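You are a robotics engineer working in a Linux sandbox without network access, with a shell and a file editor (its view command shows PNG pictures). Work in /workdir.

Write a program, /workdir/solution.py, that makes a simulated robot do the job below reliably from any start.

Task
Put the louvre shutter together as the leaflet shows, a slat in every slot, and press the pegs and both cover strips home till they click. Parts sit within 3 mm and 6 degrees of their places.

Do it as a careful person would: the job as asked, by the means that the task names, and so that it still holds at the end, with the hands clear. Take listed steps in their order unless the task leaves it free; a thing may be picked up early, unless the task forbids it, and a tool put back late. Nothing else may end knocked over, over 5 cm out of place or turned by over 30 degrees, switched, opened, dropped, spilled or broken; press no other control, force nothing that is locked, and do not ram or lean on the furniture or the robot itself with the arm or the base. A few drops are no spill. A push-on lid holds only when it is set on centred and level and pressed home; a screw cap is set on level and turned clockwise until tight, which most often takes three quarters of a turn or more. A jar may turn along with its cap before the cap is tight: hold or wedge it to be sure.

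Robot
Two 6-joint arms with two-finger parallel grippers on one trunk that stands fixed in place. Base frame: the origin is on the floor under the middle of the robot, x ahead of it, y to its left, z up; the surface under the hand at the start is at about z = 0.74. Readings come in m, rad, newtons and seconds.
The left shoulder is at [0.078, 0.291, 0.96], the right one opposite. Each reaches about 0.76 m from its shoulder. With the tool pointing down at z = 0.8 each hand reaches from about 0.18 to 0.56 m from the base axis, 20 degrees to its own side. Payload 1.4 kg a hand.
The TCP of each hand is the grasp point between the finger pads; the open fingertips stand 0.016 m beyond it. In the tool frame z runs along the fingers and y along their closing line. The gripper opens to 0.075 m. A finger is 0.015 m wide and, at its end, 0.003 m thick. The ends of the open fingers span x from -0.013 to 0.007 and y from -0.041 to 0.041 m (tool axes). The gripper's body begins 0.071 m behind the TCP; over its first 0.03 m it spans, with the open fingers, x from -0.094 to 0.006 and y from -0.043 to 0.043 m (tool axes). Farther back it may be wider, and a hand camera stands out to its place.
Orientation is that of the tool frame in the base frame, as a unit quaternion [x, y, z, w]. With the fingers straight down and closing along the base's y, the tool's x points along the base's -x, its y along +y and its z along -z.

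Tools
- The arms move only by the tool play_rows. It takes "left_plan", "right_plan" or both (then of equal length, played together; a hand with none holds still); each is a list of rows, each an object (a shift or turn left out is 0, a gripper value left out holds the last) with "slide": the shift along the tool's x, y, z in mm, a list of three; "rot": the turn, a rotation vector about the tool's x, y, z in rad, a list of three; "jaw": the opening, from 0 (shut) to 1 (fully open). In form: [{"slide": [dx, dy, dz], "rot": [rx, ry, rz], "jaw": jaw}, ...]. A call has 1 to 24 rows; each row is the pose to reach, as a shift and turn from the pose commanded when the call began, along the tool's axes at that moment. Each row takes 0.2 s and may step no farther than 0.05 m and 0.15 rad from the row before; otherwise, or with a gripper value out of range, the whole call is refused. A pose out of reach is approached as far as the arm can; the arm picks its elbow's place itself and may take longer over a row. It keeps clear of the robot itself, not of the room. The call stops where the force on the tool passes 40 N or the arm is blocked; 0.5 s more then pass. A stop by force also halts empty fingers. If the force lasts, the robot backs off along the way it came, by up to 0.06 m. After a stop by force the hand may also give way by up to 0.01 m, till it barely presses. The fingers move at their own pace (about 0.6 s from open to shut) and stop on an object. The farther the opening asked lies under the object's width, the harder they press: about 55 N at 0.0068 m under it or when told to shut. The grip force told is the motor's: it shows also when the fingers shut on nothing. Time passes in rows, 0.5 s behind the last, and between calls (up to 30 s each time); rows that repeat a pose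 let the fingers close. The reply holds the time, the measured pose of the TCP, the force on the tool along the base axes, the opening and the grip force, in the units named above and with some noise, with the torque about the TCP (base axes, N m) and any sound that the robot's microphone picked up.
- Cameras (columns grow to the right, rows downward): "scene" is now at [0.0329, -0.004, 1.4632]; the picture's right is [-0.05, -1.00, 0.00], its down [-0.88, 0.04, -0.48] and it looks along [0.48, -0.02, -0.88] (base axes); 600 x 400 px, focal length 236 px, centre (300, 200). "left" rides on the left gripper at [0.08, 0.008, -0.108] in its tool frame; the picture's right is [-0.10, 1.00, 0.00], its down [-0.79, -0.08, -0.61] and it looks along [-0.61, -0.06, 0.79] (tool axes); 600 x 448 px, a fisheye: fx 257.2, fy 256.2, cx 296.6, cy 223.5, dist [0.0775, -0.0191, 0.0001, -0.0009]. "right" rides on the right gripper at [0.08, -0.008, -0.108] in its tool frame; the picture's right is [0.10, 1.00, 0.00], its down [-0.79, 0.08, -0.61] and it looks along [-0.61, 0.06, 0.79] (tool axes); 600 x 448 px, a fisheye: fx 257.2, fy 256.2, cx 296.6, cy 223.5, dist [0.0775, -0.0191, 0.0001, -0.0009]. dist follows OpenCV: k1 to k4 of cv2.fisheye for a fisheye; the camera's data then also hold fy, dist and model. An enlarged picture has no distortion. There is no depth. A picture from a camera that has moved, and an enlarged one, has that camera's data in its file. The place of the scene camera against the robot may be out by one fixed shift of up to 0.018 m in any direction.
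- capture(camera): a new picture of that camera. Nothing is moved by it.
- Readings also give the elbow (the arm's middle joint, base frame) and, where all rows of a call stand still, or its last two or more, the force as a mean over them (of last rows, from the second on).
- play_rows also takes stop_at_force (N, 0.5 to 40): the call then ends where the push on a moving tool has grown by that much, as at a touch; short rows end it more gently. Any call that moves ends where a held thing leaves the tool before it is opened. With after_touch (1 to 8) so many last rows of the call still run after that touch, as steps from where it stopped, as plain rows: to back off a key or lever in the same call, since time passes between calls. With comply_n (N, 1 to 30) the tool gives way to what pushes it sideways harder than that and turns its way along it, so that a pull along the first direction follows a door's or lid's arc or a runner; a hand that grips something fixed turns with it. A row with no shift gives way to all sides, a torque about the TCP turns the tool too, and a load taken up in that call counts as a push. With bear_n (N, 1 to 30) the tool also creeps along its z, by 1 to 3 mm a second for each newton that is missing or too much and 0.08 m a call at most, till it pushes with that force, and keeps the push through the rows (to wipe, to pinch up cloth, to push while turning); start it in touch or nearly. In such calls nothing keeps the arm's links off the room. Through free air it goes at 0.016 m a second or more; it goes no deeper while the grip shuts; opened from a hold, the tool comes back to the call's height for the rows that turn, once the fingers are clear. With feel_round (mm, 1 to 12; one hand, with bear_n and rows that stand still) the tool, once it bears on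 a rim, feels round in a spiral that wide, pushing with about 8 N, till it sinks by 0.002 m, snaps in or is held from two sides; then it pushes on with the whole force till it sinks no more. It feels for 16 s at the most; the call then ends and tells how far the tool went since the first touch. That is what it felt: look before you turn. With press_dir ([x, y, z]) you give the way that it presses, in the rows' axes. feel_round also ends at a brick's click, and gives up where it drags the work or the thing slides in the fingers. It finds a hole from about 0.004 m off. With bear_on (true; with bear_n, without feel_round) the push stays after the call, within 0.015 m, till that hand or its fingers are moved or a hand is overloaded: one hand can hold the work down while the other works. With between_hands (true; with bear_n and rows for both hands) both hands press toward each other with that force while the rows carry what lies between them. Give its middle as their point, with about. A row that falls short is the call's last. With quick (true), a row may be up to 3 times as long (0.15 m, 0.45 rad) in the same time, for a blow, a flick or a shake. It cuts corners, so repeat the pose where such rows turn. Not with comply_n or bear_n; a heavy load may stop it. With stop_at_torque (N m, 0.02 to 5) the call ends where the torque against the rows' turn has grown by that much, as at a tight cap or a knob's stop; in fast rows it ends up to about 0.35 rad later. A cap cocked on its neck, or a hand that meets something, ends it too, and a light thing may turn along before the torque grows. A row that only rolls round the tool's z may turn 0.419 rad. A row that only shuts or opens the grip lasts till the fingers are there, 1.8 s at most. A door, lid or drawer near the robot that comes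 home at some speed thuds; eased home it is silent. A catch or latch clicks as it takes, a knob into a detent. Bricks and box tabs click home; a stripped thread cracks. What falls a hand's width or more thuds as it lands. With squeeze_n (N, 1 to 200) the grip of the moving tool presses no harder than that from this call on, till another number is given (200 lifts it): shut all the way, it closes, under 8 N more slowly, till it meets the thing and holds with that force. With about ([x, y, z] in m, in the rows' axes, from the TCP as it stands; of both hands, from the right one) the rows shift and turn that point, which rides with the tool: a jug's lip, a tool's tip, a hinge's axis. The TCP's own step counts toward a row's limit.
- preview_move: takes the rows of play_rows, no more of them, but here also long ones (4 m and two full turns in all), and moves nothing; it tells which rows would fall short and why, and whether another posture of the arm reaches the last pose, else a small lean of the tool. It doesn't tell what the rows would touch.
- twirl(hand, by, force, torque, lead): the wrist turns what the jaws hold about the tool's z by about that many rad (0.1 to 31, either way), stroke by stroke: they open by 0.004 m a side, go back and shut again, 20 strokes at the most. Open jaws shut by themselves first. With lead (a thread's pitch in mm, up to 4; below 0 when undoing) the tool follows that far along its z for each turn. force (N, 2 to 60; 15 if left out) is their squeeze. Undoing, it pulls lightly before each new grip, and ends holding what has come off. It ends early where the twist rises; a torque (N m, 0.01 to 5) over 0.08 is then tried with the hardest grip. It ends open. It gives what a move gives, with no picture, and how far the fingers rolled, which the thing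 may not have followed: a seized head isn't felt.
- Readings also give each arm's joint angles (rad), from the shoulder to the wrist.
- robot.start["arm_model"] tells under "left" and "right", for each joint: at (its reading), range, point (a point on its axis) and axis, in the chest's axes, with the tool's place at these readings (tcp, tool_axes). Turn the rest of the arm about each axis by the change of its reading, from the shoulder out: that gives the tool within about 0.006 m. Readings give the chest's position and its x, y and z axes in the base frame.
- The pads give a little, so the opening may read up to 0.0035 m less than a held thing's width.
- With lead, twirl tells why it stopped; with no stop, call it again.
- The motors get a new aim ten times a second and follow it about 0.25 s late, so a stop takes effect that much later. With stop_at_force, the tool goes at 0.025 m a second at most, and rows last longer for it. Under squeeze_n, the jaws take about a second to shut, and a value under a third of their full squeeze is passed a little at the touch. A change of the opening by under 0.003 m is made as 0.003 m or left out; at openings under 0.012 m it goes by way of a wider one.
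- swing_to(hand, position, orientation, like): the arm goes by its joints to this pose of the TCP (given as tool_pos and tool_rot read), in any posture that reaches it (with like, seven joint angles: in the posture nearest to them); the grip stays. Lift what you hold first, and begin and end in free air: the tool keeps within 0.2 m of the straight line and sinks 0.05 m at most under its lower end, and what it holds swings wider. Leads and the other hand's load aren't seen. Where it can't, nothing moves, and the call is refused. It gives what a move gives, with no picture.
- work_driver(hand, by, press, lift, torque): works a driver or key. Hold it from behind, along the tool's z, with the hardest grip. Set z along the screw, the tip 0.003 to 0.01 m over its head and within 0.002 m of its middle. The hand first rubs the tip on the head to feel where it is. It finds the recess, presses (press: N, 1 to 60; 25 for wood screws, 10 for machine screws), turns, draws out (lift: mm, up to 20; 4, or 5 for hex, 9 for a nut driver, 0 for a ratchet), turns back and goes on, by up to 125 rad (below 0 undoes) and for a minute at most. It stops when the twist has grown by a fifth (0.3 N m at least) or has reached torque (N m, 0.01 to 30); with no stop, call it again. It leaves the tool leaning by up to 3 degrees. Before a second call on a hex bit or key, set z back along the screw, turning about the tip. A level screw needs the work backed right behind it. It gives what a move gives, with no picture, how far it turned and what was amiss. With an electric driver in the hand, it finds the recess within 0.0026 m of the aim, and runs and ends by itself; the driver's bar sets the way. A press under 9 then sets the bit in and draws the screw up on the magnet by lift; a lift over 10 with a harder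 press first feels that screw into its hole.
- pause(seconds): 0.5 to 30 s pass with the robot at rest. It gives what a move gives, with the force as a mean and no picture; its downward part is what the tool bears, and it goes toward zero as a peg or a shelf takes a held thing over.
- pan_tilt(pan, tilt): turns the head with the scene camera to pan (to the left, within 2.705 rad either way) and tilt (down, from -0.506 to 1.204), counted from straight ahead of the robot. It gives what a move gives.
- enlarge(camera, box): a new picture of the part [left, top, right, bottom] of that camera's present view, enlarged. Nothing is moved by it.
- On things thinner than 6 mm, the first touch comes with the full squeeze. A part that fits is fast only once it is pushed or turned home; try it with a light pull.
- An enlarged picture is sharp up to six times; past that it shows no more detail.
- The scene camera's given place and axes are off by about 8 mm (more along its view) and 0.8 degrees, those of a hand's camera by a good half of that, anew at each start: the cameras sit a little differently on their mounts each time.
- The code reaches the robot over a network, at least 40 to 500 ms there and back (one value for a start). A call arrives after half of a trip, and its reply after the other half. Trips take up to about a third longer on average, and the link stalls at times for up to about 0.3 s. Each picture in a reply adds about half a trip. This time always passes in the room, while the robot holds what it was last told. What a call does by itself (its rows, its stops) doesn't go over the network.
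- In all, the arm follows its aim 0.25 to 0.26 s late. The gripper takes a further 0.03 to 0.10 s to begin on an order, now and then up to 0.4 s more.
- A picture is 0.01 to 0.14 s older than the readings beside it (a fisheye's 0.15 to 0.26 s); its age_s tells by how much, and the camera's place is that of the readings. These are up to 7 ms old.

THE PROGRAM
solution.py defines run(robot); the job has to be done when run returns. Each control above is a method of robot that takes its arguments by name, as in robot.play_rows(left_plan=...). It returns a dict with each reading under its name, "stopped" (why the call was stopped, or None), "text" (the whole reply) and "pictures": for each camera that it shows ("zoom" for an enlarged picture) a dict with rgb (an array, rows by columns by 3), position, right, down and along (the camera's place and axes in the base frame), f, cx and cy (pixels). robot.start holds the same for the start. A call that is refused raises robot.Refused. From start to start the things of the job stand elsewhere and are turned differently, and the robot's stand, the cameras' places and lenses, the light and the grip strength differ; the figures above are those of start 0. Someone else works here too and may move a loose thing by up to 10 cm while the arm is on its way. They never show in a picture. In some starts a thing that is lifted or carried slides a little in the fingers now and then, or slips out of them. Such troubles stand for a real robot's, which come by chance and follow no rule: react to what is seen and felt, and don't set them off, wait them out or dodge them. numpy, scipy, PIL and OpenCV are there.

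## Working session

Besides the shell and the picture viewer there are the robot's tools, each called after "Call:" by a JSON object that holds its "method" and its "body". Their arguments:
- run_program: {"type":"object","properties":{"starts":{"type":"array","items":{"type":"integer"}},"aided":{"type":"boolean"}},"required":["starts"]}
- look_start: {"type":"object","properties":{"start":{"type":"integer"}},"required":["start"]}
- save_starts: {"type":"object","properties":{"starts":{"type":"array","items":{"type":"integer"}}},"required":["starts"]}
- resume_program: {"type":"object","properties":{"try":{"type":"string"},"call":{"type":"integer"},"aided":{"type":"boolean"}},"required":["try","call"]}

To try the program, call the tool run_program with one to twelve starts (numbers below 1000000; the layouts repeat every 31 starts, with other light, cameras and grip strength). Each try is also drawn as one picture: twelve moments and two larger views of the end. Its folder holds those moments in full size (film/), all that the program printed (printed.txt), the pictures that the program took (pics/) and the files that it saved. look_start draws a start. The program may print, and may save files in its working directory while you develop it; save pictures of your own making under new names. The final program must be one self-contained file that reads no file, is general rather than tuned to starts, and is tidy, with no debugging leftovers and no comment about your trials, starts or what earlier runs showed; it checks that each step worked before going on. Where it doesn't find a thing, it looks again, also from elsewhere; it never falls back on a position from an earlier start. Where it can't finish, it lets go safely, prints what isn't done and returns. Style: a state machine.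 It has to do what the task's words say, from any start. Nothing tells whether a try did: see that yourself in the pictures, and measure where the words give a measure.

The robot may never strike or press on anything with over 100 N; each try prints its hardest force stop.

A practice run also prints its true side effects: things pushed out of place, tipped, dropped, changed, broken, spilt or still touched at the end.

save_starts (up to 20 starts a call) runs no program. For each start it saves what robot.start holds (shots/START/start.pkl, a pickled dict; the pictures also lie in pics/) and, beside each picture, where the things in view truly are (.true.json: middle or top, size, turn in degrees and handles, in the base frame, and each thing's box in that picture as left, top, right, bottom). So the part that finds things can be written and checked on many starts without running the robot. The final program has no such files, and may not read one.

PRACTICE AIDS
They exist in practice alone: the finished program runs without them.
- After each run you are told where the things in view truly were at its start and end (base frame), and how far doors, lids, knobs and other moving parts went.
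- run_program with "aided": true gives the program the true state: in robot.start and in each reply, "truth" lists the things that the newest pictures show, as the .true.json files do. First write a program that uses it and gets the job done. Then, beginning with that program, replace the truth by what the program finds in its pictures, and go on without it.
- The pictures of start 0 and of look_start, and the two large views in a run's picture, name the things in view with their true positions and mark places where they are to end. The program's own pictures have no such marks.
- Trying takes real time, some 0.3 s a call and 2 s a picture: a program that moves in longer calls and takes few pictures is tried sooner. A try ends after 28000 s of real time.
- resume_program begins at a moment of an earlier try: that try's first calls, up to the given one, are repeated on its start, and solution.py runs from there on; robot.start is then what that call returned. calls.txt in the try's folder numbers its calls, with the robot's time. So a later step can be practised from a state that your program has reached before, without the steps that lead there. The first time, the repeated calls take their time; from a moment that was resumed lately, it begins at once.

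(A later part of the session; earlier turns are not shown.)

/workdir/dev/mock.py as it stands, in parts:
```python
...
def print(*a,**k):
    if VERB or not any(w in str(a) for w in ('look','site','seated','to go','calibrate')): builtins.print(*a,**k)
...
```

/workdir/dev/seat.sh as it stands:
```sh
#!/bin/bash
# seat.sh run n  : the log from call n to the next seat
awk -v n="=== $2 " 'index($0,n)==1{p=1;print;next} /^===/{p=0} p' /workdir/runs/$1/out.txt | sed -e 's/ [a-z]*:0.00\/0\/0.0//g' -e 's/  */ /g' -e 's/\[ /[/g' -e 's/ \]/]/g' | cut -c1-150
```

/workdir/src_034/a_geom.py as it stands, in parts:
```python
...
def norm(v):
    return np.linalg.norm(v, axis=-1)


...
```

```bash
cd /workdir; cat > dev/rack.py <<'E'
import pickle,sys,glob,numpy as np
for d in sorted(glob.glob(f'/workdir/runs/{sys.argv[1]}_*'),key=lambda s:int(s.split('start')[1])):
    marks={int(l.split()[1]):int(l.split()[5]) for l in open(d+'/out.txt') if l.startswith('===')}
    out={}
    for c in pickle.load(open(d+'/calls.pkl','rb')):
        t=c['r'].get('truth') or []
        S=[x for x in t if x['name']=='slotted stile']; R=[x for x in t if x['name']=='tenoned rail']
        seat=marks[max([k for k in marks if k<c['n']],default=min(marks))]
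        if len(S)==2 and len(R)==2 and seat>3:
            s=np.array([x['centre'] for x in S]); u=np.subtract(R[1]['centre'],R[0]['centre']); u/=np.linalg.norm(u)
            if u[1]<0: u=-u
            e=s[np.argsort(s[:,0])]; e=e[1]-e[0]
            out.setdefault(seat,[]).append((u@e*1e3,np.linalg.norm(e)*1e3))
    print(d.split('/')[-1],' '.join(f'{k}:{v[-1][0]:.1f}' for k,v in out.items()),'d',[round(v[-1][1],1) for v in out.values()][-1:])
E
python3 dev/rack.py 034; ls runs/034_start6 | grep -v state_ | head -30; tail -30 runs/034_start6/printed.txt 2>/dev/null
```

```text
034_start1 4:-1.7 5:-2.7 6:-1.7 7:-3.3 8:-2.3 9:-4.3 10:-2.3 11:-2.3 12:-3.3 13:-3.3 14:-3.3 15:-3.3 16:-0.7 17:-0.7 18:-0.7 d [np.float64(157.0)]
034_start6 4:-0.4 5:-0.0 6:-0.7 7:-0.4 8:-1.2 9:-1.6 10:-2.2 11:-2.2 12:-2.3 13:-2.2 14:0.6 15:-0.7 16:0.2 17:-0.1 18:0.3 d [np.float64(156.2)]
034_start10 4:-0.4 5:0.1 6:0.1 7:0.1 8:0.1 9:-0.9 10:-1.9 11:-1.9 12:-1.9 13:-1.8 14:-1.8 15:-0.3 16:0.7 17:0.7 18:0.7 d [np.float64(157.0)]
034_start11 4:0.1 5:-0.4 6:-0.9 7:-0.9 8:-3.7 9:-3.1 10:-3.1 11:-3.1 12:-1.9 13:-2.0 14:-2.0 15:-1.3 16:-0.3 17:-0.3 18:-0.4 d [np.float64(156.9)]
034_start12 4:-1.1 5:-0.7 6:-0.6 7:-0.6 8:-0.2 9:-0.2 10:-1.1 11:0.4 12:1.1 13:0.4 14:0.4 15:0.4 16:0.2 17:0.2 18:0.2 d [np.float64(157.8)]
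034_start13 4:-1.5 5:-1.5 6:-2.3 7:-1.7 8:-0.7 9:-0.3 10:-0.6 11:0.2 12:-0.0 13:-0.7 14:-0.7 15:-1.1 16:-1.1 17:-1.3 18:-2.0 d [np.float64(156.7)]
034_start14 4:-0.8 5:-0.8 6:-2.1 7:-2.1 8:-0.3 9:-1.3 10:-0.2 11:0.1 12:0.1 13:0.4 14:-0.5 15:-0.8 16:0.1 17:0.1 18:0.1 d [np.float64(158.0)]
034_start15 4:-1.9 5:-1.9 6:-1.6 7:-1.6 8:-1.6 9:-1.6 10:-1.6 11:-0.9 12:-0.9 13:-0.9 14:-0.7 15:-0.9 16:-0.2 17:-0.2 18:0.9 d [np.float64(158.8)]
034_start16 4:-0.7 5:-0.7 6:1.8 7:-3.4 8:-1.9 9:-1.9 10:-1.9 11:-2.9 12:-2.9 13:-2.9 14:-2.9 15:-2.9 16:-2.9 17:-2.9 18:-2.9 d [np.float64(157.1)]
034_start17 4:0.5 5:-0.4 6:0.1 7:-1.1 8:-1.1 9:-0.9 10:-0.4 11:0.5 12:0.5 13:0.5 14:-0.4 15:-0.4 16:0.5 17:0.5 18:0.5 d [np.float64(156.3)]
034_start18  d []
034_start19 4:0.3 5:1.3 6:1.3 7:1.4 8:0.3 9:0.2 10:0.2 11:0.2 12:2.3 13:1.2 14:1.2 15:1.2 16:1.2 17:1.2 18:0.8 d [np.float64(156.3)]
calls.pkl
calls.txt
drop_742.pkl
film
film.png
logs.pkl
out.txt
pics
printed.txt
solution.py
```

```bash
cd /workdir; grep -H "DROP\|left the too" runs/*/out.txt | cut -c1-160; ls runs/*/drop_*; python3 - <<'E'
import pickle,glob
for d in sorted(glob.glob('runs/03*')):
    try: C=pickle.load(open(d+'/calls.pkl','rb'))
    except Exception as e: continue
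    for i,c in enumerate(C):
        if c['r']['stopped'] and 'left the tool' in c['r']['stopped']:
            h=[k[:-5] for k in c['a'] if k.endswith('_plan')][0]
            print(d,c['n'],h,[(x['n'],x['r']['time'],x['r'][h+'_tool_pos'],x['r'][h+'_grip_width']) for x in C[i-2:i+1]],c['r'].get('heard'))
E
```

```text
runs/020_start12/out.txt:[35] STOP stopped in row 3 (right hand): the held thing left the tool; the commanded pose is now the measured one
runs/020_start12/out.txt:35 grip tcp [ 704.3 -137.2  778.9] F [-4.0, -0.1, 1.8] w 0.0268 0.3 stopped in row 3 (right hand): the held thing left the tool; the co
runs/029_start0/out.txt:[342] STOP stopped in row 5 (right hand): the held thing left the tool; the commanded pose is now the measured one
runs/029_start0/out.txt:[540] STOP stopped in row 5 (left hand): the held thing left the tool; the commanded pose is now the measured one
runs/029_start6/out.txt:[716] STOP stopped in row 14 (left hand): the held thing left the tool; the commanded pose is now the measured one
runs/032_start0/out.txt:[546] STOP stopped in row 5 (right hand): the held thing left the tool; the commanded pose is now the measured one
runs/032_start0/out.txt:DROP stile [ 411.2 -367.5  848.9]
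runs/032_start6/out.txt:[120] STOP stopped in row 4 (right hand): the held thing left the tool; the commanded pose is now the measured one
runs/032_start6/out.txt:DROP stile [ 396.3 -396.4  855.2]
runs/033_start10/out.txt:[57] STOP stopped in row 4 (left hand): the held thing left the tool; the commanded pose is now the measured one
runs/033_start10/out.txt:DROP rail [ 364.2 -226.2  868.6]
runs/034_start13/out.txt:[605] STOP stopped in row 13 (left hand): the held thing left the tool; the commanded pose is now the measured one
runs/034_start13/out.txt:DROP slat [393.6  71.9 829.6]
runs/034_start16/out.txt:[672] STOP stopped in row 6 (left hand): the held thing left the tool; the commanded pose is now the measured one
runs/034_start16/out.txt:DROP strip [544.3 340.  789.1]
runs/034_start17/out.txt:[41] STOP stopped in row 5 (left hand): the held thing left the tool; the commanded pose is now the measured one
runs/034_start17/out.txt:DROP rail [407.1  18.1 809.3]
runs/034_start6/out.txt:[732] STOP stopped in row 5 (left hand): the held thing left the tool; the commanded pose is now the measured one
runs/034_start6/out.txt:DROP strip [401.9 406.8 787.4]
runs/032_start0/drop_552.pkl
runs/032_start6/drop_126.pkl
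runs/033_start10/drop_60.pkl
runs/034_start1/drop_552.pkl
runs/034_start12/drop_387.pkl
runs/034_start12/drop_399.pkl
runs/034_start13/drop_615.pkl
runs/034_start14/drop_293.pkl
runs/034_start14/drop_305.pkl
runs/034_start15/drop_304.pkl
runs/034_start15/drop_316.pkl
runs/034_start15/drop_353.pkl
runs/034_start15/drop_365.pkl
runs/034_start16/drop_421.pkl
runs/034_start16/drop_678.pkl
runs/034_start19/drop_535.pkl
runs/034_start6/drop_742.pkl
runs/032_start0 546 right [(544, 878.7, [0.355, -0.4496, 0.7619], 0.0356), (545, 880.6, [0.3534, -0.4492, 0.7868], 0.0356), (546, 882.4, [0.3915, -0.3843, 0.8548], 0.0)] None
runs/032_start6 120 right [(118, 256.8, [0.4392, -0.4063, 0.7643], 0.0356), (119, 258.7, [0.438, -0.4052, 0.7878], 0.0356), (120, 260.5, [0.3731, -0.3881, 0.8642], 0.0)] None
runs/033_start10 57 left [(55, 146.0, [0.3663, -0.2002, 0.7669], 0.0353), (56, 147.8, [0.3687, -0.1986, 0.7932], 0.0353), (57, 149.4, [0.3785, -0.171, 0.878], 0.0)] None
runs/034_start13 605 left [(603, 1040.8, [0.3844, 0.1679, 0.7879], 0.005), (604, 1042.5, [0.385, 0.1687, 0.8137], 0.005), (605, 1045.8, [0.3723, 0.0832, 0.856], 0.0)] None
runs/034_start16 672 left [(670, 1207.3, [0.476, 0.3514, 0.7815], 0.0377), (671, 1208.8, [0.4761, 0.3509, 0.7816], 0.0248), (672, 1210.7, [0.4796, 0.3525, 0.8101], 0.0)] None
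runs/034_start17 41 left [(39, 119.1, [0.4226, -0.1024, 0.7727], 0.0354), (40, 121.2, [0.4229, -0.1018, 0.8001], 0.0354), (41, 123.0, [0.3903, -0.005, 0.8247], 0.0)] None
runs/034_start6 732 left [(730, 1284.8, [0.3394, 0.4165, 0.7737], 0.0378), (731, 1286.3, [0.3399, 0.4166, 0.7734], 0.0248), (732, 1288.2, [0.3394, 0.4171, 0.8002], 0.0)] None
```

```bash
cd /workdir; python3 - <<'E'
import pickle,glob,numpy as np
for d,n in (('029_start0',342),('029_start0',540),('029_start6',716),('032_start0',546),('032_start6',120),('033_start10',57),('034_start13',605),('034_start16',672),('034_start17',41),('034_start6',732)):
    C=pickle.load(open(f'runs/{d}/calls.pkl','rb'))
    i=[k for k,c in enumerate(C) if c['n']==n][0]; c=C[i]; h=[k[:-5] for k in c['a'] if k.endswith('_plan')][0]
    print(d,n,h,C[i-1]['r'][h+'_grip_width'],C[i-1]['r'][h+'_tool_pos'],c['r'][h+'_tool_pos'])
    p=np.array(c['r'][h+'_tool_pos'])
    w=C[i-1]['r'][h+'_grip_width']; name='slat' if w<.006 else 'peg' if w<.01 else 'strip' if w<.03 else ('stile','rail')
    for k in (i-1,i,i+1,i+2,i+4):
        if k<len(C):
            t=[x for x in C[k]['r'].get('truth') or [] if (name in x['name'] if isinstance(name,str) else any(s in x['name'] for s in name)) and 'rack' not in x['name'] and 'holder' not in x['name']]
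            t.sort(key=lambda x:np.linalg.norm(np.array(x['centre'])[:2]-p[:2])-.2*(x['tilt'] not in(0,40,41)))
            print('    ',C[k]['n'],[(x['name'],x['centre'],x['yaw'],x['tilt'],x['foot_top_z']) for x in t[:1]])
E
```

```text
029_start0 342 right 0.0066 [0.345, -0.3544, 0.7932] [0.3451, -0.3545, 0.8181]
     341 [('walnut peg', [0.345, -0.353, 0.765], 100.0, 0, [0.745, 0.786])]
     342 [('walnut peg', [0.345, -0.352, 0.766], 95.0, 4, [0.745, 0.786])]
     343 [('walnut peg', [0.345, -0.352, 0.766], 95.0, 4, [0.745, 0.786])]
     347 [('walnut peg', [0.244, -0.16, 0.764], -121.0, 1, [0.743, 0.784])]
     351 [('walnut peg', [0.345, -0.352, 0.766], 95.0, 4, [0.745, 0.786])]
029_start0 540 left 0.0048 [0.4096, 0.2137, 0.818] [0.3831, 0.1787, 0.8616]
     539 [('louvre slat', [0.409, 0.22, 0.792], -5.0, 0, [0.776, 0.808])]
     540 [('louvre slat', [0.391, 0.225, 0.78], 1.0, 0, [0.764, 0.796])]
     541 [('louvre slat', [0.391, 0.225, 0.78], 1.0, 0, [0.764, 0.796])]
     545 [('louvre slat', [0.391, 0.225, 0.78], 1.0, 0, [0.764, 0.796])]
     551 [('louvre slat', [0.391, 0.225, 0.78], 1.0, 0, [0.764, 0.796])]
029_start6 716 left 0.0248 [0.4028, 0.4157, 0.8014] [0.397, 0.1073, 0.9173]
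     714 []
     716 []
     717 []
     721 []
     727 []
032_start0 546 right 0.0356 [0.3534, -0.4492, 0.7868] [0.3915, -0.3843, 0.8548]
     545 [('slotted stile', [0.383, -0.446, 0.78], 1.0, 1, [0.762, 0.798])]
     546 [('slotted stile', [0.376, -0.426, 0.756], 6.0, 0, [0.74, 0.772])]
     547 [('slotted stile', [0.376, -0.426, 0.756], 6.0, 0, [0.74, 0.772])]
     550 [('slotted stile', [0.376, -0.426, 0.756], 6.0, 0, [0.74, 0.772])]
     557 [('slotted stile', [0.376, -0.426, 0.756], 6.0, 0, [0.74, 0.772])]
032_start6 120 right 0.0356 [0.438, -0.4052, 0.7878] [0.3731, -0.3881, 0.8642]
     119 [('slotted stile', [0.465, -0.409, 0.779], -11.0, 0, [0.762, 0.796])]
     120 [('slotted stile', [0.45, -0.404, 0.756], -11.0, 0, [0.74, 0.772])]
     121 [('slotted stile', [0.45, -0.404, 0.756], -11.0, 0, [0.74, 0.772])]
     124 [('slotted stile', [0.45, -0.404, 0.756], -11.0, 0, [0.74, 0.772])]
     131 [('slotted stile', [0.45, -0.404, 0.756], -11.0, 0, [0.74, 0.772])]
033_start10 57 left 0.0353 [0.3687, -0.1986, 0.7932] [0.3785, -0.171, 0.878]
     56 [('tenoned rail', [0.364, -0.241, 0.782], 0.0, 0, [0.765, 0.798])]
     57 [('tenoned rail', [0.362, -0.222, 0.756], 0.0, 0, [0.74, 0.772])]
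     58 [('tenoned rail', [0.362, -0.222, 0.756], 0.0, 0, [0.74, 0.772])]
     64 [('tenoned rail', [0.362, -0.222, 0.756], 0.0, 0, [0.74, 0.772])]
     68 [('tenoned rail', [0.362, -0.222, 0.756], 0.0, 0, [0.74, 0.772])]
034_start13 605 left 0.005 [0.385, 0.1687, 0.8137] [0.3723, 0.0832, 0.856]
     604 [('louvre slat', [0.388, 0.176, 0.793], -6.0, 0, [0.777, 0.809])]
     605 [('louvre slat', [0.375, 0.096, 0.743], -113.0, 90, [0.74, 0.746])]
     606 [('louvre slat', [0.375, 0.096, 0.743], -113.0, 90, [0.74, 0.746])]
     612 [('louvre slat', [0.375, 0.096, 0.743], -113.0, 90, [0.74, 0.746])]
     617 [('louvre slat', [0.375, 0.096, 0.743], -113.0, 90, [0.74, 0.746])]
034_start16 672 left 0.0248 [0.4761, 0.3509, 0.7816] [0.4796, 0.3525, 0.8101]
     671 []
     672 []
     673 []
034_start17 41 left 0.0354 [0.4229, -0.1018, 0.8001] [0.3903, -0.005, 0.8247]
     40 [('tenoned rail', [0.444, -0.083, 0.782], 79.0, 0, [0.766, 0.799])]
     41 [('tenoned rail', [0.431, -0.039, 0.756], 73.0, 0, [0.74, 0.772])]
     42 [('tenoned rail', [0.431, -0.039, 0.756], 73.0, 0, [0.74, 0.772])]
     46 [('tenoned rail', [0.431, -0.039, 0.756], 73.0, 0, [0.74, 0.772])]
     50 [('tenoned rail', [0.431, -0.039, 0.756], 73.0, 0, [0.74, 0.772])]
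034_start6 732 left 0.0248 [0.3399, 0.4166, 0.7734] [0.3394, 0.4171, 0.8002]
     731 []
     732 []
     733 []
     739 []
     743 []
```

```bash
cd /workdir; for a in "10 746" "12 715" "14 605" "15 665" "14 416" "11 116" "11 124" "12 375" "14 281" "15 292" "16 412" "18 72" "18 80" "1 511" "19 507"; do set -- $a; echo "#### $a"; dev/seat.sh 034_start$1 $2 | grep -v " ready \| slide " | tail -7; done
```

```text
#### 10 746
 inspect strip 1.6 2.8 0 0
774 l look stile:0.47/116/2.7 stile:0.96/18/1.0 rail:0.96/17/1.0 rail:0.99/73/0.1 strip:0.99/79/0.2
Setback: the stile is not where it was
SKIPPED strip
779 REVIEW stile:0.95/252/0.2>0.0 rail:0.93/107/1.1>0.5 rail:0.97/107/0.3>1.2 stile:0.81/158/0.3>0.9 peg:0.99/36/0.3>-0.5 peg:0.99/36/0.1>-0.5 peg:0.9
END [1, 1, 1, 1, 1, 1, 1, 1, 1, 1, 1, 1, 1, 1, 1, 1, 1, 1, 1]
wall calls/pics [2010. 681.] cpu 168
#### 12 715
 inspect strip 3.2 0.0 0 0
749 r look stile:0.47/120/1.6 rail:0.65/70/0.6 rail:0.97/46/0.3 strip:0.96/81/0.3
Setback: the stile is not where it was
SKIPPED strip
755 REVIEW stile:0.97/253/0.6>0.0 rail:0.95/113/0.1>0.8 rail:0.99/106/0.3>0.4 stile:0.72/222/0.4>2.0 peg:0.98/31/0.8>1.0 peg:0.98/36/0.4>-0.7 peg:0.98
END [1, 1, 1, 1, 1, 1, 1, 1, 1, 1, 1, 1, 1, 1, 1, 1, 1, 1, 1]
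wall calls/pics [1984. 590.] cpu 191
#### 14 605
 inspect strip 2.3 5.6 0 0
637 r look stile:0.48/108/1.6 rail:0.59/55/0.3 rail:0.98/37/0.4 strip:0.95/81/0.5
Setback: the stile is not where it was
SKIPPED strip
643 REVIEW stile:0.97/251/0.1>0.0 rail:0.97/111/0.4>0.6 rail:0.93/109/0.5>-0.1 stile:0.80/213/0.3>1.5 peg:0.98/30/0.2>-1.1 peg:0.98/30/0.1>-1.1 peg:0.
END [1, 1, 1, 1, 1, 1, 1, 1, 1, 1, 1, 1, 1, 1, 1, 1, 1, 1, 1]
wall calls/pics [1702. 554.] cpu 148
#### 15 665
 inspect strip 1.5 1.1 0 0
701 r look stile:0.55/123/2.5 rail:1.00/35/0.1 rail:0.99/47/0.5 strip:0.95/81/0.8
Setback: the stile is not where it was
SKIPPED strip
707 REVIEW stile:0.96/251/0.0>0.0 rail:0.95/112/0.5>0.2 rail:0.97/108/0.4>0.2 stile:0.77/225/0.5>2.0 peg:0.99/36/0.4>0.2 peg:0.98/30/0.3>-1.7 slat:0.7
END [1, 1, 1, 1, 1, 1, 1, 1, 1, 1, 1, 1, 1, 1, 1, 1, 1, 1, 1]
wall calls/pics [1691. 575.] cpu 158
#### 14 416
=== 416 t=806.3 wall=1719 seat 11 left slat insert 1.7 roll 0.0 taken [0.5 0. 21.] lean [0. 0.]
419 l look slat:0.70/173/1.8 slat:0.80/148/0.1 slat:0.90/176/0.1
421 l look slat:0.66/169/0.7
422 l at grasp [0.7 0. -0.5 -2.7 -1.6 0.8] F [0.6 0.7 0.1] w 19.8
427 l look held slat:0.78/100/0.7 stile:0.50/269/0.5 stile:0.71/227/2.8 rail:0.97/74/0.3 rail:0.24/107/0.4
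Setback: the stile is not where it was
#### 11 116
=== 116 t=267.4 wall=678 seat 3 right stile insert 3.1 roll 0.0 taken [-30. 0. 8.] lean [0.48 0.]
119 r look stile:0.00/303/0.1
Setback: the stile is not where it was
#### 11 124
swung? 0.64 0.64
133 r look held stile:0.64/215/1.1 stile:0.53/283/0.8 rail:0.92/19/3.3 rail:0.63/82/1.0
Setback: the stile is not where it was
swung? 0.68 0.68
135 r look held stile:0.68/289/0.1
137 r laid [-0.1 -2. -0.4 2.5 4.3 5.5] F [-0.6 -0.3 3.4] w 35.7
141 r look stile:0.85/306/1.4
#### 12 375
=== 375 t=769.6 wall=1606 seat 7 right peg insert 1.8 roll 0 taken [-0.8 4.5 30.1] lean [0.08 -0.47]
377 r look peg holder:0.90/172/1.2 peg:0.34/37/0.0
Setback: the peg is not where it was
RESCUE back in place True
#### 14 281
=== 281 t=566.9 wall=1284 seat 7 right peg insert 1.9 roll 0 taken [-2.3 4. 30.1] lean [0.24 -0.42]
283 r look peg holder:0.93/172/0.5 peg:0.43/50/0.1
Setback: the peg is not where it was
RESCUE back in place True
#### 15 292
=== 292 t=505.4 wall=1251 seat 5 right peg insert 1.8 roll 0 taken [2.3 4. 30.1] lean [-0.24 -0.42]
294 r look peg holder:0.87/178/1.5 peg:0.48/50/0.1 peg:0.76/50/0.1 peg:0.61/50/0.2
Setback: the peg is not where it was
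RESCUE back in place True
#### 16 412
=== 412 t=780.2 wall=1761 seat 10 left slat insert 1.7 roll 0.0 taken [0.5 0. 21.] lean [0. 0.]
415 l look slat:0.44/157/0.7 slat:0.92/128/0.4 slat:0.88/163/0.3
Setback: the slat is not where it was
a pose is out of reach
RESCUE back in place True
#### 18 72
=== 72 t=178.8 wall=480 seat 2 right rail insert 3.5 roll 0.0 taken [40. -0. 8.] lean [-0.48 0.]
75 r look rail:0.12/173/13.0
Setback: the rail is not where it was
#### 18 80
=== 80 t=195.5 wall=511 seat 2 right rail lay! 6.2 roll 0.38 taken [40. 5.6 14.1] lean [-0.64 -0.28]
83 r look rail:0.91/227/2.6
85 r look rail:0.52/225/3.7
Setback: the rail is not where it was
#### 1 511
532 l look slat:0.73/91/0.1 stile:0.92/159/0.5 stile:0.86/171/0.2 rail:0.82/97/0.1 rail:0.94/79/0.0
542 l look stile:0.95/167/0.4 stile:0.85/179/0.5 rail:0.92/97/0.1 rail:0.94/78/0.3 slat:0.45/91/20.1
 seated slat 23.2 [0.7 -0.8 22.2 -0. 10.5 -12.5]
Setback: the slat is not seen in its seat
RESCUE back in place False
SKIPPED slat
553 REVIEW stile:0.97/317/0.5>0.0 rail:0.94/112/1.1>0.8 rail:0.96/110/0.5>0.3 stile:0.88/263/0.3>1.0 peg:0.99/36/1.3>-0.7 peg:0.99/36/0.4>-1.1 peg:0.9
#### 19 507
518 l look slat:0.70/89/0.1 stile:0.96/168/0.6 stile:0.91/176/0.2 rail:0.84/95/0.1 rail:0.98/78/0.1
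525 l look stile:0.97/169/0.1 stile:0.91/189/0.3 rail:0.94/99/0.1 rail:0.97/78/0.1 slat:0.39/101/16.4
 seated slat 19.9 [0.2 0.6 20.2 0. -5.1 6.1]
Setback: the slat is not seen in its seat
RESCUE back in place False
SKIPPED slat
536 REVIEW stile:0.95/327/0.1>0.0 rail:0.99/83/0.4>0.2 rail:0.97/112/0.3>0.4 stile:0.94/268/0.2>0.8 peg:1.00/36/0.3>-0.9 peg:0.99/36/1.4>-1.6 peg:0.99
```

```bash
cd /workdir; for a in "6 246" "16 232" "11 250" "12 211"; do set -- $a; echo "#### $a"; dev/seat.sh 034_start$1 $2 | sed -e 's/ w 6.[0-9]//' | cut -c1-120 | head -75; done
```

```text
#### 6 246
=== 246 t=477.2 wall=1135 seat 7 right peg insert 0.9 roll 0 taken [-0.1 -0.5 28.5] lean [0. 0.]
248 r look peg holder:0.91/174/1.8 peg:0.95/50/0.2
250 r look peg:0.92/44/0.3
251 r at grasp [1. 0.5 0.6 2.4 -0.8 -1.8] F [0.1 0.7 1.1] w 20.4
255 r look held peg:0.86/38/1.8 stile:0.84/113/2.3 stile:0.82/324/1.4 rail:0.92/122/0.7 rail:0.61/10/0.3
257 r look peg:0.86/56/0.2 stile:0.83/87/1.2 stile:0.84/10/0.5 rail:0.89/78/0.9
257 r ready [0.2 -0.4 -2.2 -0. 0. 1.2] F [-0.4 -0.3 -0.5]
258 r slide 0.0 1 21.3 [0.4 -1.2 0. 0. 0. 0.] F [-1. 0.3 0.9]
259 r slide 0.0 1 15.7 [0.7 -0.8 0. 2.7 6. 0.] F [0.3 0. 4.7]
261 r slide 1.6 5 16.0 [0.3 -0.7 0. 3. 3.1 3.1] F [1.5 0.5 2.5]
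263 r slide 2.8 5 15.8 [0.2 -0.8 0. 0.9 3.7 4.8] F [0.5 0.4 4.2]
265 r slide 4.0 5 15.9 [-0. -0.7 0. 5.3 0.6 5.4] F [1.9 0.4 4.9]
267 r slide 5.0 5 15.7 [0.2 -0.5 -0. 2.2 3. 6.1] F [1.1 1.2 4.3]
268 r pressed 16 14.8 [0.4 -1. -14.8 3.3 4.9 0.] F [0.5 0.1 19.3]
269 r pressed 21 14.1 [0.8 -0.4 -14.1 5. 5.4 0.5] F [-0.5 0.5 22.1]
270 r pressed 25 13.2 [0.9 0.6 -13.2 1.4 7.4 -0.] F [-1.6 -0.7 25.4]
271 r pressed 29 8.7 [0.5 2.7 -8.7 -0.6 5.9 2.2] F [-0.4 0.3 28.6]
275 r look stile:0.93/169/0.4 stile:0.89/266/1.0 rail:0.86/123/0.3 peg:0.76/46/7.7
 seated peg 8.7 [-0. 1.4 16.2 -4.5 -0.4 -0.2]
 inspect peg 16.2 0.2 0 0
277 r look stile:0.89/118/0.9 stile:0.91/350/0.5 rail:0.90/130/0.2 peg:0.72/54/0.3
280 r tamped 16 17.4 [1.5 2.2 -17.4 -9.8 5.2 0.3] F [-1.8 -0.2 16.6] w 0.0
281 r tamped 21 16.9 [1. 1.8 -16.9 -7.2 7.4 3.7] F [-1. -0.1 22.9] w 0.0
282 r tamped 25 15.4 [1. 3.7 -15.4 -11.5 8.3 1.5] F [-0.2 0. 25.7] w 0.0
283 r tamped 29 11.1 [1.5 4.9 -11.1 -19. 11. 1.4] F [-1.2 -1.7 29.6] w 0.0
[284] STOP stopped in row 4 (right hand): the arm was blocked (hand on something outside); the commanded pose is now the
284 r tamped 33 18.0 [2. 3.1 -18. -10.8 13.6 3.3] F [0.6 0.5 3.9] w 0.0
287 r look stile:0.95/85/1.1 stile:0.91/336/0.6 rail:0.84/123/0.3 peg:0.39/54/2.3
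 to go 15.4
 inspect peg 15.4 0.0 0 1
289 r look stile:0.91/111/0.5 stile:0.92/349/0.2 rail:0.88/127/0.2 peg:0.39/54/2.0
292 r tamped 16 17.6 [-0.6 -1.4 -17.6 0.2 7. -1.9] F [-1.6 0.1 17.4] w 0.0
293 r tamped 21 16.7 [0.1 -1. -16.7 -0.6 7.8 -1.6] F [0.4 0.9 21.5] w 0.0
294 r tamped 25 15.7 [-0.2 0.4 -15.7 -2.3 7.3 -2.4] F [-0.5 -0.3 24.8] w 0.0
295 r tamped 29 11.1 [0.1 2.1 -11. -16. 8.3 -2.] F [-0.4 -1.1 28.8] w 0.0
296 r tamped 33 10.9 [0. 2.4 -10.9 -12.1 8.2 -0.9] F [-1.3 -0.6 34.1] w 0.0
299 r look stile:0.93/78/0.7 stile:0.89/337/0.9 rail:0.89/122/0.2 peg:0.77/54/1.1
 to go 15.8
#### 16 232
=== 232 t=463.4 wall=1096 seat 7 right peg insert 1.0 roll 0 taken [0.4 -0.3 28.5] lean [0. 0.]
234 r look peg holder:0.77/162/4.0 peg:0.98/50/0.1
236 r look peg:0.90/37/0.9
237 r at grasp [0.5 -0.1 0.2 -4.5 -0.8 -2.1] F [-0.1 0.4 0.5] w 20.4
241 r look held peg:0.87/56/0.5 stile:0.74/154/5.4 stile:0.18/154/0.8 rail:0.96/115/0.7
243 r look peg:0.76/62/0.2 stile:0.90/37/1.6 rail:0.63/61/0.3
243 r ready [-0.8 0.7 -0.7 0. 0. 0.] F [-0.2 0.8 0.]
244 r slide 0.0 1 20.2 [-1. 0.7 -0. 0. 0. 0.] F [-0.3 0. 1.1]
245 r slide 0.0 1 14.2 [-0.5 1.2 0. -2.9 -0. -0.] F [0.3 -0.1 5.1]
246 r slide 1.5 1 13.8 [-0.5 1. 0. -2.6 -0. 0.] F [-1.2 -0.4 6.1]
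248 r slide 3.4 5 14.2 [-1.1 0.9 0. 0. 0. 0.] F [-1.7 0.4 3.4]
250 r slide 4.6 5 14.0 [-1.6 0.8 0. 0. -0.2 4.] F [-1. 0.6 4.3]
251 r slide 5.0 5 14.3 [-2.1 1.2 0. 0. -3.4 3.6] F [0.6 0.6 5.1]
252 r pressed 16 12.2 [-1. 1.2 -12.2 -0. -1.3 0.] F [-1.5 -0.1 16.6]
253 r pressed 21 11.0 [-0.5 0.8 -11. 0. 0. 0.] F [0.8 0.1 22.6]
254 r pressed 25 9.7 [0.1 -0.6 -9.7 0. 0. 1.3] F [-1.4 -0.5 25.4]
255 r pressed 29 2.2 [0.1 -2.1 -2.2 10.9 -0. 1.7] F [-1.7 0. 27.4]
259 r look stile:0.94/107/1.4 stile:0.75/138/3.2 rail:0.87/125/0.2 peg:0.95/40/12.9
 seated peg 2.2 [0.5 0.8 14.9 -0.8 0.6 0.1]
 inspect peg 14.9 0.1 0 0
261 r look stile:0.94/118/1.2 stile:0.79/150/1.7 rail:0.81/138/0.0 peg:0.98/57/0.2
264 r tamped 16 14.8 [-1.7 3.4 -14.8 -8.8 -1.5 2.8] F [0. 0.3 15.4] w 0.0
265 r tamped 21 12.6 [-1.6 2.6 -12.6 -8.8 0.3 1.] F [0.9 -0.2 21.7] w 0.0
266 r tamped 25 11.9 [-1.2 2.9 -11.9 -12. 2. 2.9] F [-0.3 0.4 25.5] w 0.0
267 r tamped 29 7.0 [-1.2 0.9 -7. 1.1 2.8 3.3] F [-0.1 -0.6 28.5] w 0.0
[268] STOP stopped in row 3 (right hand): the arm was blocked (hand on something outside); the commanded pose is now the
268 r tamped 33 16.1 [1. 4.1 -16.1 -16.1 13.9 0.5] F [0.2 0.3 3.3] w 0.0
271 r look stile:0.92/112/1.6 stile:0.79/130/1.1 rail:0.81/133/0.1 peg:0.97/50/3.5
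 to go 15.4
 inspect peg 15.4 0.0 0 1
273 r look stile:0.94/117/0.4 stile:0.81/145/0.8 rail:0.79/139/0.0 peg:0.97/57/0.2
276 r tamped 16 14.6 [-1.4 2.1 -14.6 -5.3 0.7 5.1] F [-0.5 -0.7 18.4] w 0.0
277 r tamped 21 13.8 [-1.2 2.9 -13.8 -8.6 4.1 4.1] F [-1.1 0.7 22.6] w 0.0
278 r tamped 25 11.8 [-1. 1.5 -11.8 1.3 4.6 2.8] F [-1.3 0.5 26.1] w 0.0
279 r tamped 29 9.4 [-1. 0.8 -9.4 1.6 5.5 2.9] F [0.2 -0.3 28.8] w 0.0
280 r tamped 33 6.8 [-0.8 0.7 -6.8 4.2 4.9 3.2] F [-0.4 -0.4 31.] w 0.0
283 r look stile:0.94/115/0.7 stile:0.77/141/1.5 rail:0.81/135/0.0 peg:0.50/37/7.9
 to go 11.8
#### 11 250
=== 250 t=560.2 wall=1228 seat 6 right peg insert 0.7 roll 0 taken [-0.5 -0.2 28.5] lean [0. 0.]
253 r look peg holder:0.52/164/3.3 peg:0.90/50/4.3 peg:0.95/50/0.1
255 r look peg:0.92/50/0.8
256 r at grasp [1.5 -0.3 0.1 1.3 1.4 -4.1] F [0.1 0.2 0.9] w 20.5
260 r look held peg:0.89/60/1.5 stile:0.79/115/3.3 stile:0.86/171/0.5 rail:0.98/112/0.1
262 r look peg:0.85/55/0.6 stile:0.88/43/0.4 rail:0.95/67/0.4
262 r ready [3.9 -0.2 -0.3 -0. 4.2 -1.9] F [-0.4 -0.1 0.5]
264 r look peg:0.68/56/0.1 stile:0.90/41/0.8 rail:0.98/66/0.3
264 r ready [1.2 -0.6 -0.9 -0. 0.2 -1.5] F [-0.9 0.4 0.3]
266 r look peg:0.70/57/0.1 stile:0.88/35/0.5 rail:0.95/66/0.2
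266 r ready [-0.2 -0.8 -0.4 0. 0. 0.] F [-0.2 0.3 -0.1]
267 r slide 0.0 1 27.5 [-0.8 -0.8 0. 0. 0. 0.] F [-0.8 0. 6.9]
268 r slide 2.2 1 27.6 [-1.1 -0.7 0. 0. 0. 0.] F [-1.4 -1.3 9.1]
270 r slide 4.0 5 27.5 [-1.2 -0.8 0. 0. 0. 0.] F [-1.5 -0.3 5.4]
271 r look peg:0.65/57/0.1 stile:0.89/40/0.4 rail:0.98/63/0.2
274 r look peg:0.72/56/0.3 stile:0.92/40/0.8 rail:0.96/63/0.1
274 r ready [1. -1.7 -0.6 2.8 -0. 0.1] F [0.5 0.7 1.3]
276 r look peg:0.74/56/0.1 stile:0.94/40/0.2 rail:0.95/65/0.1
276 r ready [0.8 -1.2 -1. 2.3 -1.1 1.1] F [-0.5 -0.6 0.4]
278 r look peg:0.75/56/0.1 stile:0.89/38/0.5 rail:0.95/62/0.0
278 r ready [1.2 -2.4 -0.5 5.6 -4.1 9.] F [-0.3 0.6 0.]
279 r slide 0.0 1 27.3 [0.3 1. -0. 0. 0. 0.] F [0.1 0. 5.8]
280 r slide 2.2 1 27.4 [0.6 1. -0. 0. 0. 0.] F [0.2 -0.6 9.6]
282 r slide 4.0 5 27.0 [0.1 0.3 0. -0. -0. 7.2] F [-1.4 -0.4 3.1]
283 r look peg:0.77/56/0.0 stile:0.93/43/0.9 rail:0.95/59/0.2
286 r look held peg:0.89/56/0.5 stile:0.82/117/0.3 stile:0.84/180/0.5 rail:0.96/112/0.0
287 r look SCENE peg:0.95/10/3.1 stile:0.95/171/0.5 stile:0.93/11/0.1 rail:0.97/20/0.1
289 r look peg:0.80/52/0.2 stile:0.94/39/0.3 rail:0.95/56/0.1
289 r ready [0.2 -2.5 1.2 -0. -0.8 2.6] F [-0.9 1. -0.2]
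291 r look peg:0.71/56/0.0 stile:0.95/38/0.4 rail:0.95/55/0.1
291 r ready [0.6 -0.8 -0.5 -0. -0. 2.6] F [0.3 -0.1 0.7]
292 r slide 0.0 1 28.4 [0.3 -0.5 0. 0. 0. 0.] F [0.7 -1. 6.4]
294 r slide 2.4 5 22.3 [-2.2 -4. 0. -0.1 0. 5.3] F [2.3 0.9 -0.8]
295 r slide 2.4 1 17.4 [-2.1 -4.2 0. 12.1 -0.1 2.5] F [-1. -0.3 3.1]
296 r slide 0.0 1 17.3 [-1.4 -3.4 -0. 16.8 -0. 0.3] F [-1.8 -2. 10.9]
298 r slide 4.1 5 17.2 [-0.9 -2.3 -0. 12.3 -0. 6.6] F [-0.9 0.3 6.1]
300 r slide 5.0 5 17.3 [-0. -1.4 -0. 12.6 1.7 0.6] F [-0.7 0.7 7.2]
301 r pressed 16 17.7 [0.4 -1.6 -17.7 10.7 4.1 0.2] F [-0.5 -0.4 21.3]
302 r pressed 21 14.4 [0.8 -1.9 -14.4 10.3 5.2 0.2] F [1. -0.1 22.8]
303 r pressed 25 11.0 [1. -4.3 -11. 19.7 8. 0.4] F [-0.1 -0.2 26.9]
304 r pressed 29 9.4 [0.7 -5.3 -9.3 27.6 5.5 0.5] F [0.5 -0.9 32.4]
308 r look stile:0.82/108/2.8 stile:0.77/161/2.3 rail:0.95/111/0.4 peg:0.92/48/6.4
 seated peg 9.4 [0.1 -0. 15.7 -4.4 -0.1 -0.3]
 inspect peg 15.7 0.3 0 0
310 r look stile:0.81/112/1.0 stile:0.74/175/1.7 rail:0.95/112/0.3 peg:0.89/57/0.1
313 r tamped 16 18.2 [1.8 3.1 -18.2 -7.8 11.4 -3.1] F [0.7 -0.1 19.2] w 0.0
314 r tamped 21 17.8 [2.1 2.3 -17.8 -8.6 12.7 -1.5] F [0.2 0.4 25.] w 0.0
315 r tamped 25 14.0 [2.2 -0.4 -14. 3.4 14.4 -0.6] F [1. 0.3 28.2] w 0.0
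316 r tamped 29 14.2 [2.6 0.1 -14.2 -1.8 14.5 1.4] F [-1. -0.2 32.8] w 0.0
317 r tamped 33 14.4 [2.8 0.2 -14.4 3.4 17.6 -3.] F [-1.8 1.1 36.7] w 0.0
320 r look stile:0.86/112/0.8 stile:0.85/169/0.3 rail:0.97/112/0.1 peg:0.50/52/9.2
 to go 14.0
 inspect peg 14.0 0.0 0 1
322 r look stile:0.79/114/0.8 stile:0.81/178/0.4 rail:0.97/112/0.1 peg:0.47/55/8.6
325 r tamped 16 -11.5 [-7. -15.8 11.6 64.9 -39.3 0.7] F [0.7 -0.3 9.8] w 0.0
326 r tamped 21 -11.0 [-6.8 -15.9 11.1 63.7 -40.4 -0.7] F [-2.1 -3. 28.7] w 0.0
327 r tamped 25 -13.8 [-5.5 -18.4 13.9 71.4 -21.8 -2.6] F [-1.3 -4.3 29.9] w 0.0
328 r tamped 29 -14.0 [-5.1 -19.8 14.1 74.7 -18.5 -1.9] F [-2. -3.3 34.9] w 0.0
[329] STOP stopped in row 2 (right hand): the force on the tool passed its limit at 41 N (the readings are from after th
329 r tamped 33 -11.2 [-3.4 -22. 11.2 92.7 -9.2 -7.2] F [0.1 0.2 1.3] w 0.0
332 r look stile:0.81/108/1.0 stile:0.82/160/0.4 rail:0.96/112/0.1 peg:0.47/32/5.5
 to go -0.0
#### 12 211
=== 211 t=437.0 wall=1019 seat 4 right peg insert 1.0 roll 0 taken [-0.5 0. 28.5] lean [0. 0.]
214 r look peg holder:0.93/101/3.2 peg:0.98/53/0.1 peg:0.97/37/0.3 peg:0.94/40/0.7
216 r look peg:0.91/37/0.5
217 r at grasp [1.1 -0.3 -0.6 -2.7 3.9 3.8] F [0.2 0. 0.5] w 20.0
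swung? 0.61 0.6
222 r look held peg:0.61/59/0.3 stile:0.89/229/3.8 stile:0.87/30/0.5 rail:0.94/115/0.3
224 r look peg:0.88/62/0.3 stile:0.88/80/0.3 rail:0.99/31/0.3
224 r ready [-0.5 1.9 -1.8 0. 0. -5.3] F [0. -0.4 0.6]
226 r look peg:0.89/56/0.1 stile:0.90/79/0.5 rail:1.00/31/0.0
226 r ready [-0.3 1. -2.1 0. 0. 0.] F [-0.7 -0.4 0.]
227 r slide 0.0 1 27.1 [1.3 0.8 0. 0. 0. 0.] F [1.1 1. 6.1]
228 r slide 1.1 1 27.2 [1.2 0.5 0. 0. 0. 0.] F [-0.5 -0.1 4.3]
230 r slide 2.3 5 27.2 [1.9 1. 0. -0. 7.2 0.] F [0.8 1. 2.3]
232 r slide 3.5 5 26.9 [-0.6 0.8 -0. 0. 3.3 0.] F [0.9 0.3 2.8]
234 r slide 4.0 5 27.0 [-0.5 0.5 -0. 0. 3.6 0.] F [0.6 1. 3.2]
235 r look peg:0.81/55/0.1 stile:0.90/77/1.0 rail:0.99/30/0.1
238 r look peg:0.92/55/0.1 stile:0.90/78/0.3 rail:1.00/30/0.0
238 r ready [-1.6 3.1 -0. -3.5 -0. -0.] F [-1. -1.1 0.9]
240 r look peg:0.94/55/0.1 stile:0.90/78/0.1 rail:0.99/30/0.0
240 r ready [-1.6 2.4 -0.8 -2.9 -0. -0.] F [0.1 -0.8 -0.3]
242 r look peg:0.94/55/0.0 stile:0.89/78/0.1 rail:1.00/30/0.0
242 r ready [-1.4 1.9 -0.9 -1. -0. -0.] F [0. 0.6 -0.5]
243 r slide 0.0 1 26.9 [-0.2 -0.4 -0. 0. 0. 0.] F [0.8 0.9 4.8]
244 r slide 1.1 1 27.0 [-0.4 -0.4 -0. 0. 0. 0.] F [0.8 0.8 5.1]
246 r slide 2.3 5 27.1 [-0.1 -0.5 -0. -0. 0.1 -0.] F [1.1 1.6 2.9]
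248 r slide 3.5 5 26.9 [0.1 -0.1 0. -0. 2. -0.] F [1.4 1.4 3.7]
250 r slide 4.0 5 27.1 [0. -0.1 0. 0. 2.9 -0.] F [1.1 1.3 4.1]
251 r look peg:0.85/55/0.0 stile:0.89/76/1.2 rail:1.00/30/0.0
swung? 0.63 0.67
254 r look held peg:0.63/61/0.4 stile:0.92/237/1.1 stile:0.90/44/0.5 rail:0.94/115/0.1
swung? 0.0 0.0
255 r look SCENE
257 r look peg:0.96/52/0.6 stile:0.90/77/0.3 rail:1.00/31/0.0
257 r ready [-2.3 1.9 -1.3 0. 0. 0.] F [0.1 0.1 -0.1]
259 r look peg:0.96/61/0.3 stile:0.88/76/0.6 rail:1.00/28/0.1
259 r ready [-2.9 2.7 0.4 0. 0. 0.] F [-0.6 -0.1 0.4]
261 r look peg:0.96/61/0.2 stile:0.90/77/0.2 rail:0.99/28/0.0
261 r ready [-2.2 2.1 -0.9 0. 0. 0.] F [-0.1 0.1 0.1]
262 r slide 0.0 1 27.0 [-0.5 0.1 -0. 0. 0. 0.] F [0.1 1.3 5.8]
263 r slide 1.2 1 27.1 [-0.5 0.1 -0. 0. 0. 0.] F [-1.3 -0.1 5.5]
265 r slide 2.4 5 27.0 [-0.6 -0.1 -0. 0. 0. 0.] F [0.7 1.4 3.1]
267 r slide 3.6 5 27.1 [-0.2 -0.5 -0. 0. 0. 0.] F [0.5 1. 4.3]
269 r slide 4.0 5 27.3 [0.1 -0.4 0. 0. 0. 0.] F [-0.2 -0.7 3.8]
270 r look peg:0.80/61/0.1 stile:0.89/77/0.4 rail:0.99/30/0.0
swung? 0.61 0.66
273 r look held peg:0.61/55/0.7 stile:0.91/235/1.1 stile:0.91/41/0.4 rail:0.95/115/0.1
swung? 0.0 0.0
274 r look SCENE
276 r look peg:0.89/56/0.2 stile:0.87/78/0.7 rail:0.99/30/0.2
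276 r ready [-2.7 2. -0. 0. 0. -3.2] F [-0.9 -0.9 0.7]
278 r look peg:0.85/61/0.3 stile:0.90/79/0.4 rail:1.00/31/0.1
278 r ready [-1.8 1.7 -1.2 0.1 0. -4.6] F [-1.2 -0.6 0.7]
280 r look peg:0.84/55/0.2 stile:0.90/78/0.1 rail:1.00/32/0.0
280 r ready [-1. 2.5 -1.1 0. 0. 0.] F [0. 0.6 0.6]
281 r slide 0.0 1 27.2 [0.2 0.5 0. 0. 0. 0.] F [0.2 0.9 4.3]
282 r slide 1.2 1 27.3 [0.6 0.7 0. 0. 0. 0.] F [0.4 0.1 6.1]
284 r slide 2.4 5 27.2 [1. 0.5 0. 0. 0. 0.] F [0.8 1.4 2.3]
286 r slide 3.6 5 27.2 [-0. 0.1 -0. 0. 0. 0.] F [-0.5 0.4 3.7]
288 r slide 4.0 5 16.0 [-4. 3.3 0. -10.4 -0. -0.1] F [0.2 1.3 1.7]
289 r slide 0.0 1 16.1 [-1.3 1.3 -0. -7.9 -0. -0.1] F [-0.8 1.5 6.9]
291 r slide 2.1 5 16.1 [-1.4 0.9 -0. -3.9 -0.3 -0.] F [0. 1.8 3.2]
293 r slide 3.3 5 16.0 [-1.5 0.2 -0. 0. -0.3 -2.1] F [0.5 0.2 5.5]
295 r slide 4.5 5 16.3 [-1.5 0.2 -0. 0. 0. -2.2] F [0.9 0.8 6.3]
297 r slide 5.0 5 16.2 [-0.6 0.5 -0. 0. 0. 0.] F [0.5 1.3 5.5]
298 r pressed 16 16.3 [0.2 1. -16.3 -2.5 0. -6.7] F [-0.8 0. 18.5]
299 r pressed 21 16.2 [0.6 1.4 -16.1 -4.4 0.5 -2.6] F [-0.5 -0.4 22.]
300 r pressed 25 14.2 [0.8 3.6 -14.1 -15.8 1.9 -0.2] F [-0.8 -0.6 26.8]
301 r pressed 29 5.0 [0.2 4.9 -5. -24.9 3.3 -0.4] F [0.2 -1.3 27.9]
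305 r look stile:0.91/214/2.2 stile:0.47/26/0.2 rail:0.93/114/0.4 peg:0.96/42/10.8
 seated peg 5.0 [0.3 -0.2 15.7 0.1 0.3 0.1]
 inspect peg 15.7 0.1 0 0
309 l look stile:0.92/336/2.9 stile:0.89/338/0.9 rail:0.77/102/0.4 rail:0.94/31/0.1 peg:0.96/57/0.3
312 l tamped 16 17.8 [0.9 -3. -17.8 14.3 4.1 -0.6] F [-0.1 -0.4 17.9] w 0.0
313 l tamped 21 16.9 [1.3 -3.3 -16.9 15.6 7. -0.8] F [0.5 -0.7 22.3] w 0.0
314 l tamped 25 16.1 [1.6 -3.1 -16.1 10.7 9.1 -3.7] F [0.6 -1.1 26.] w 0.0
```

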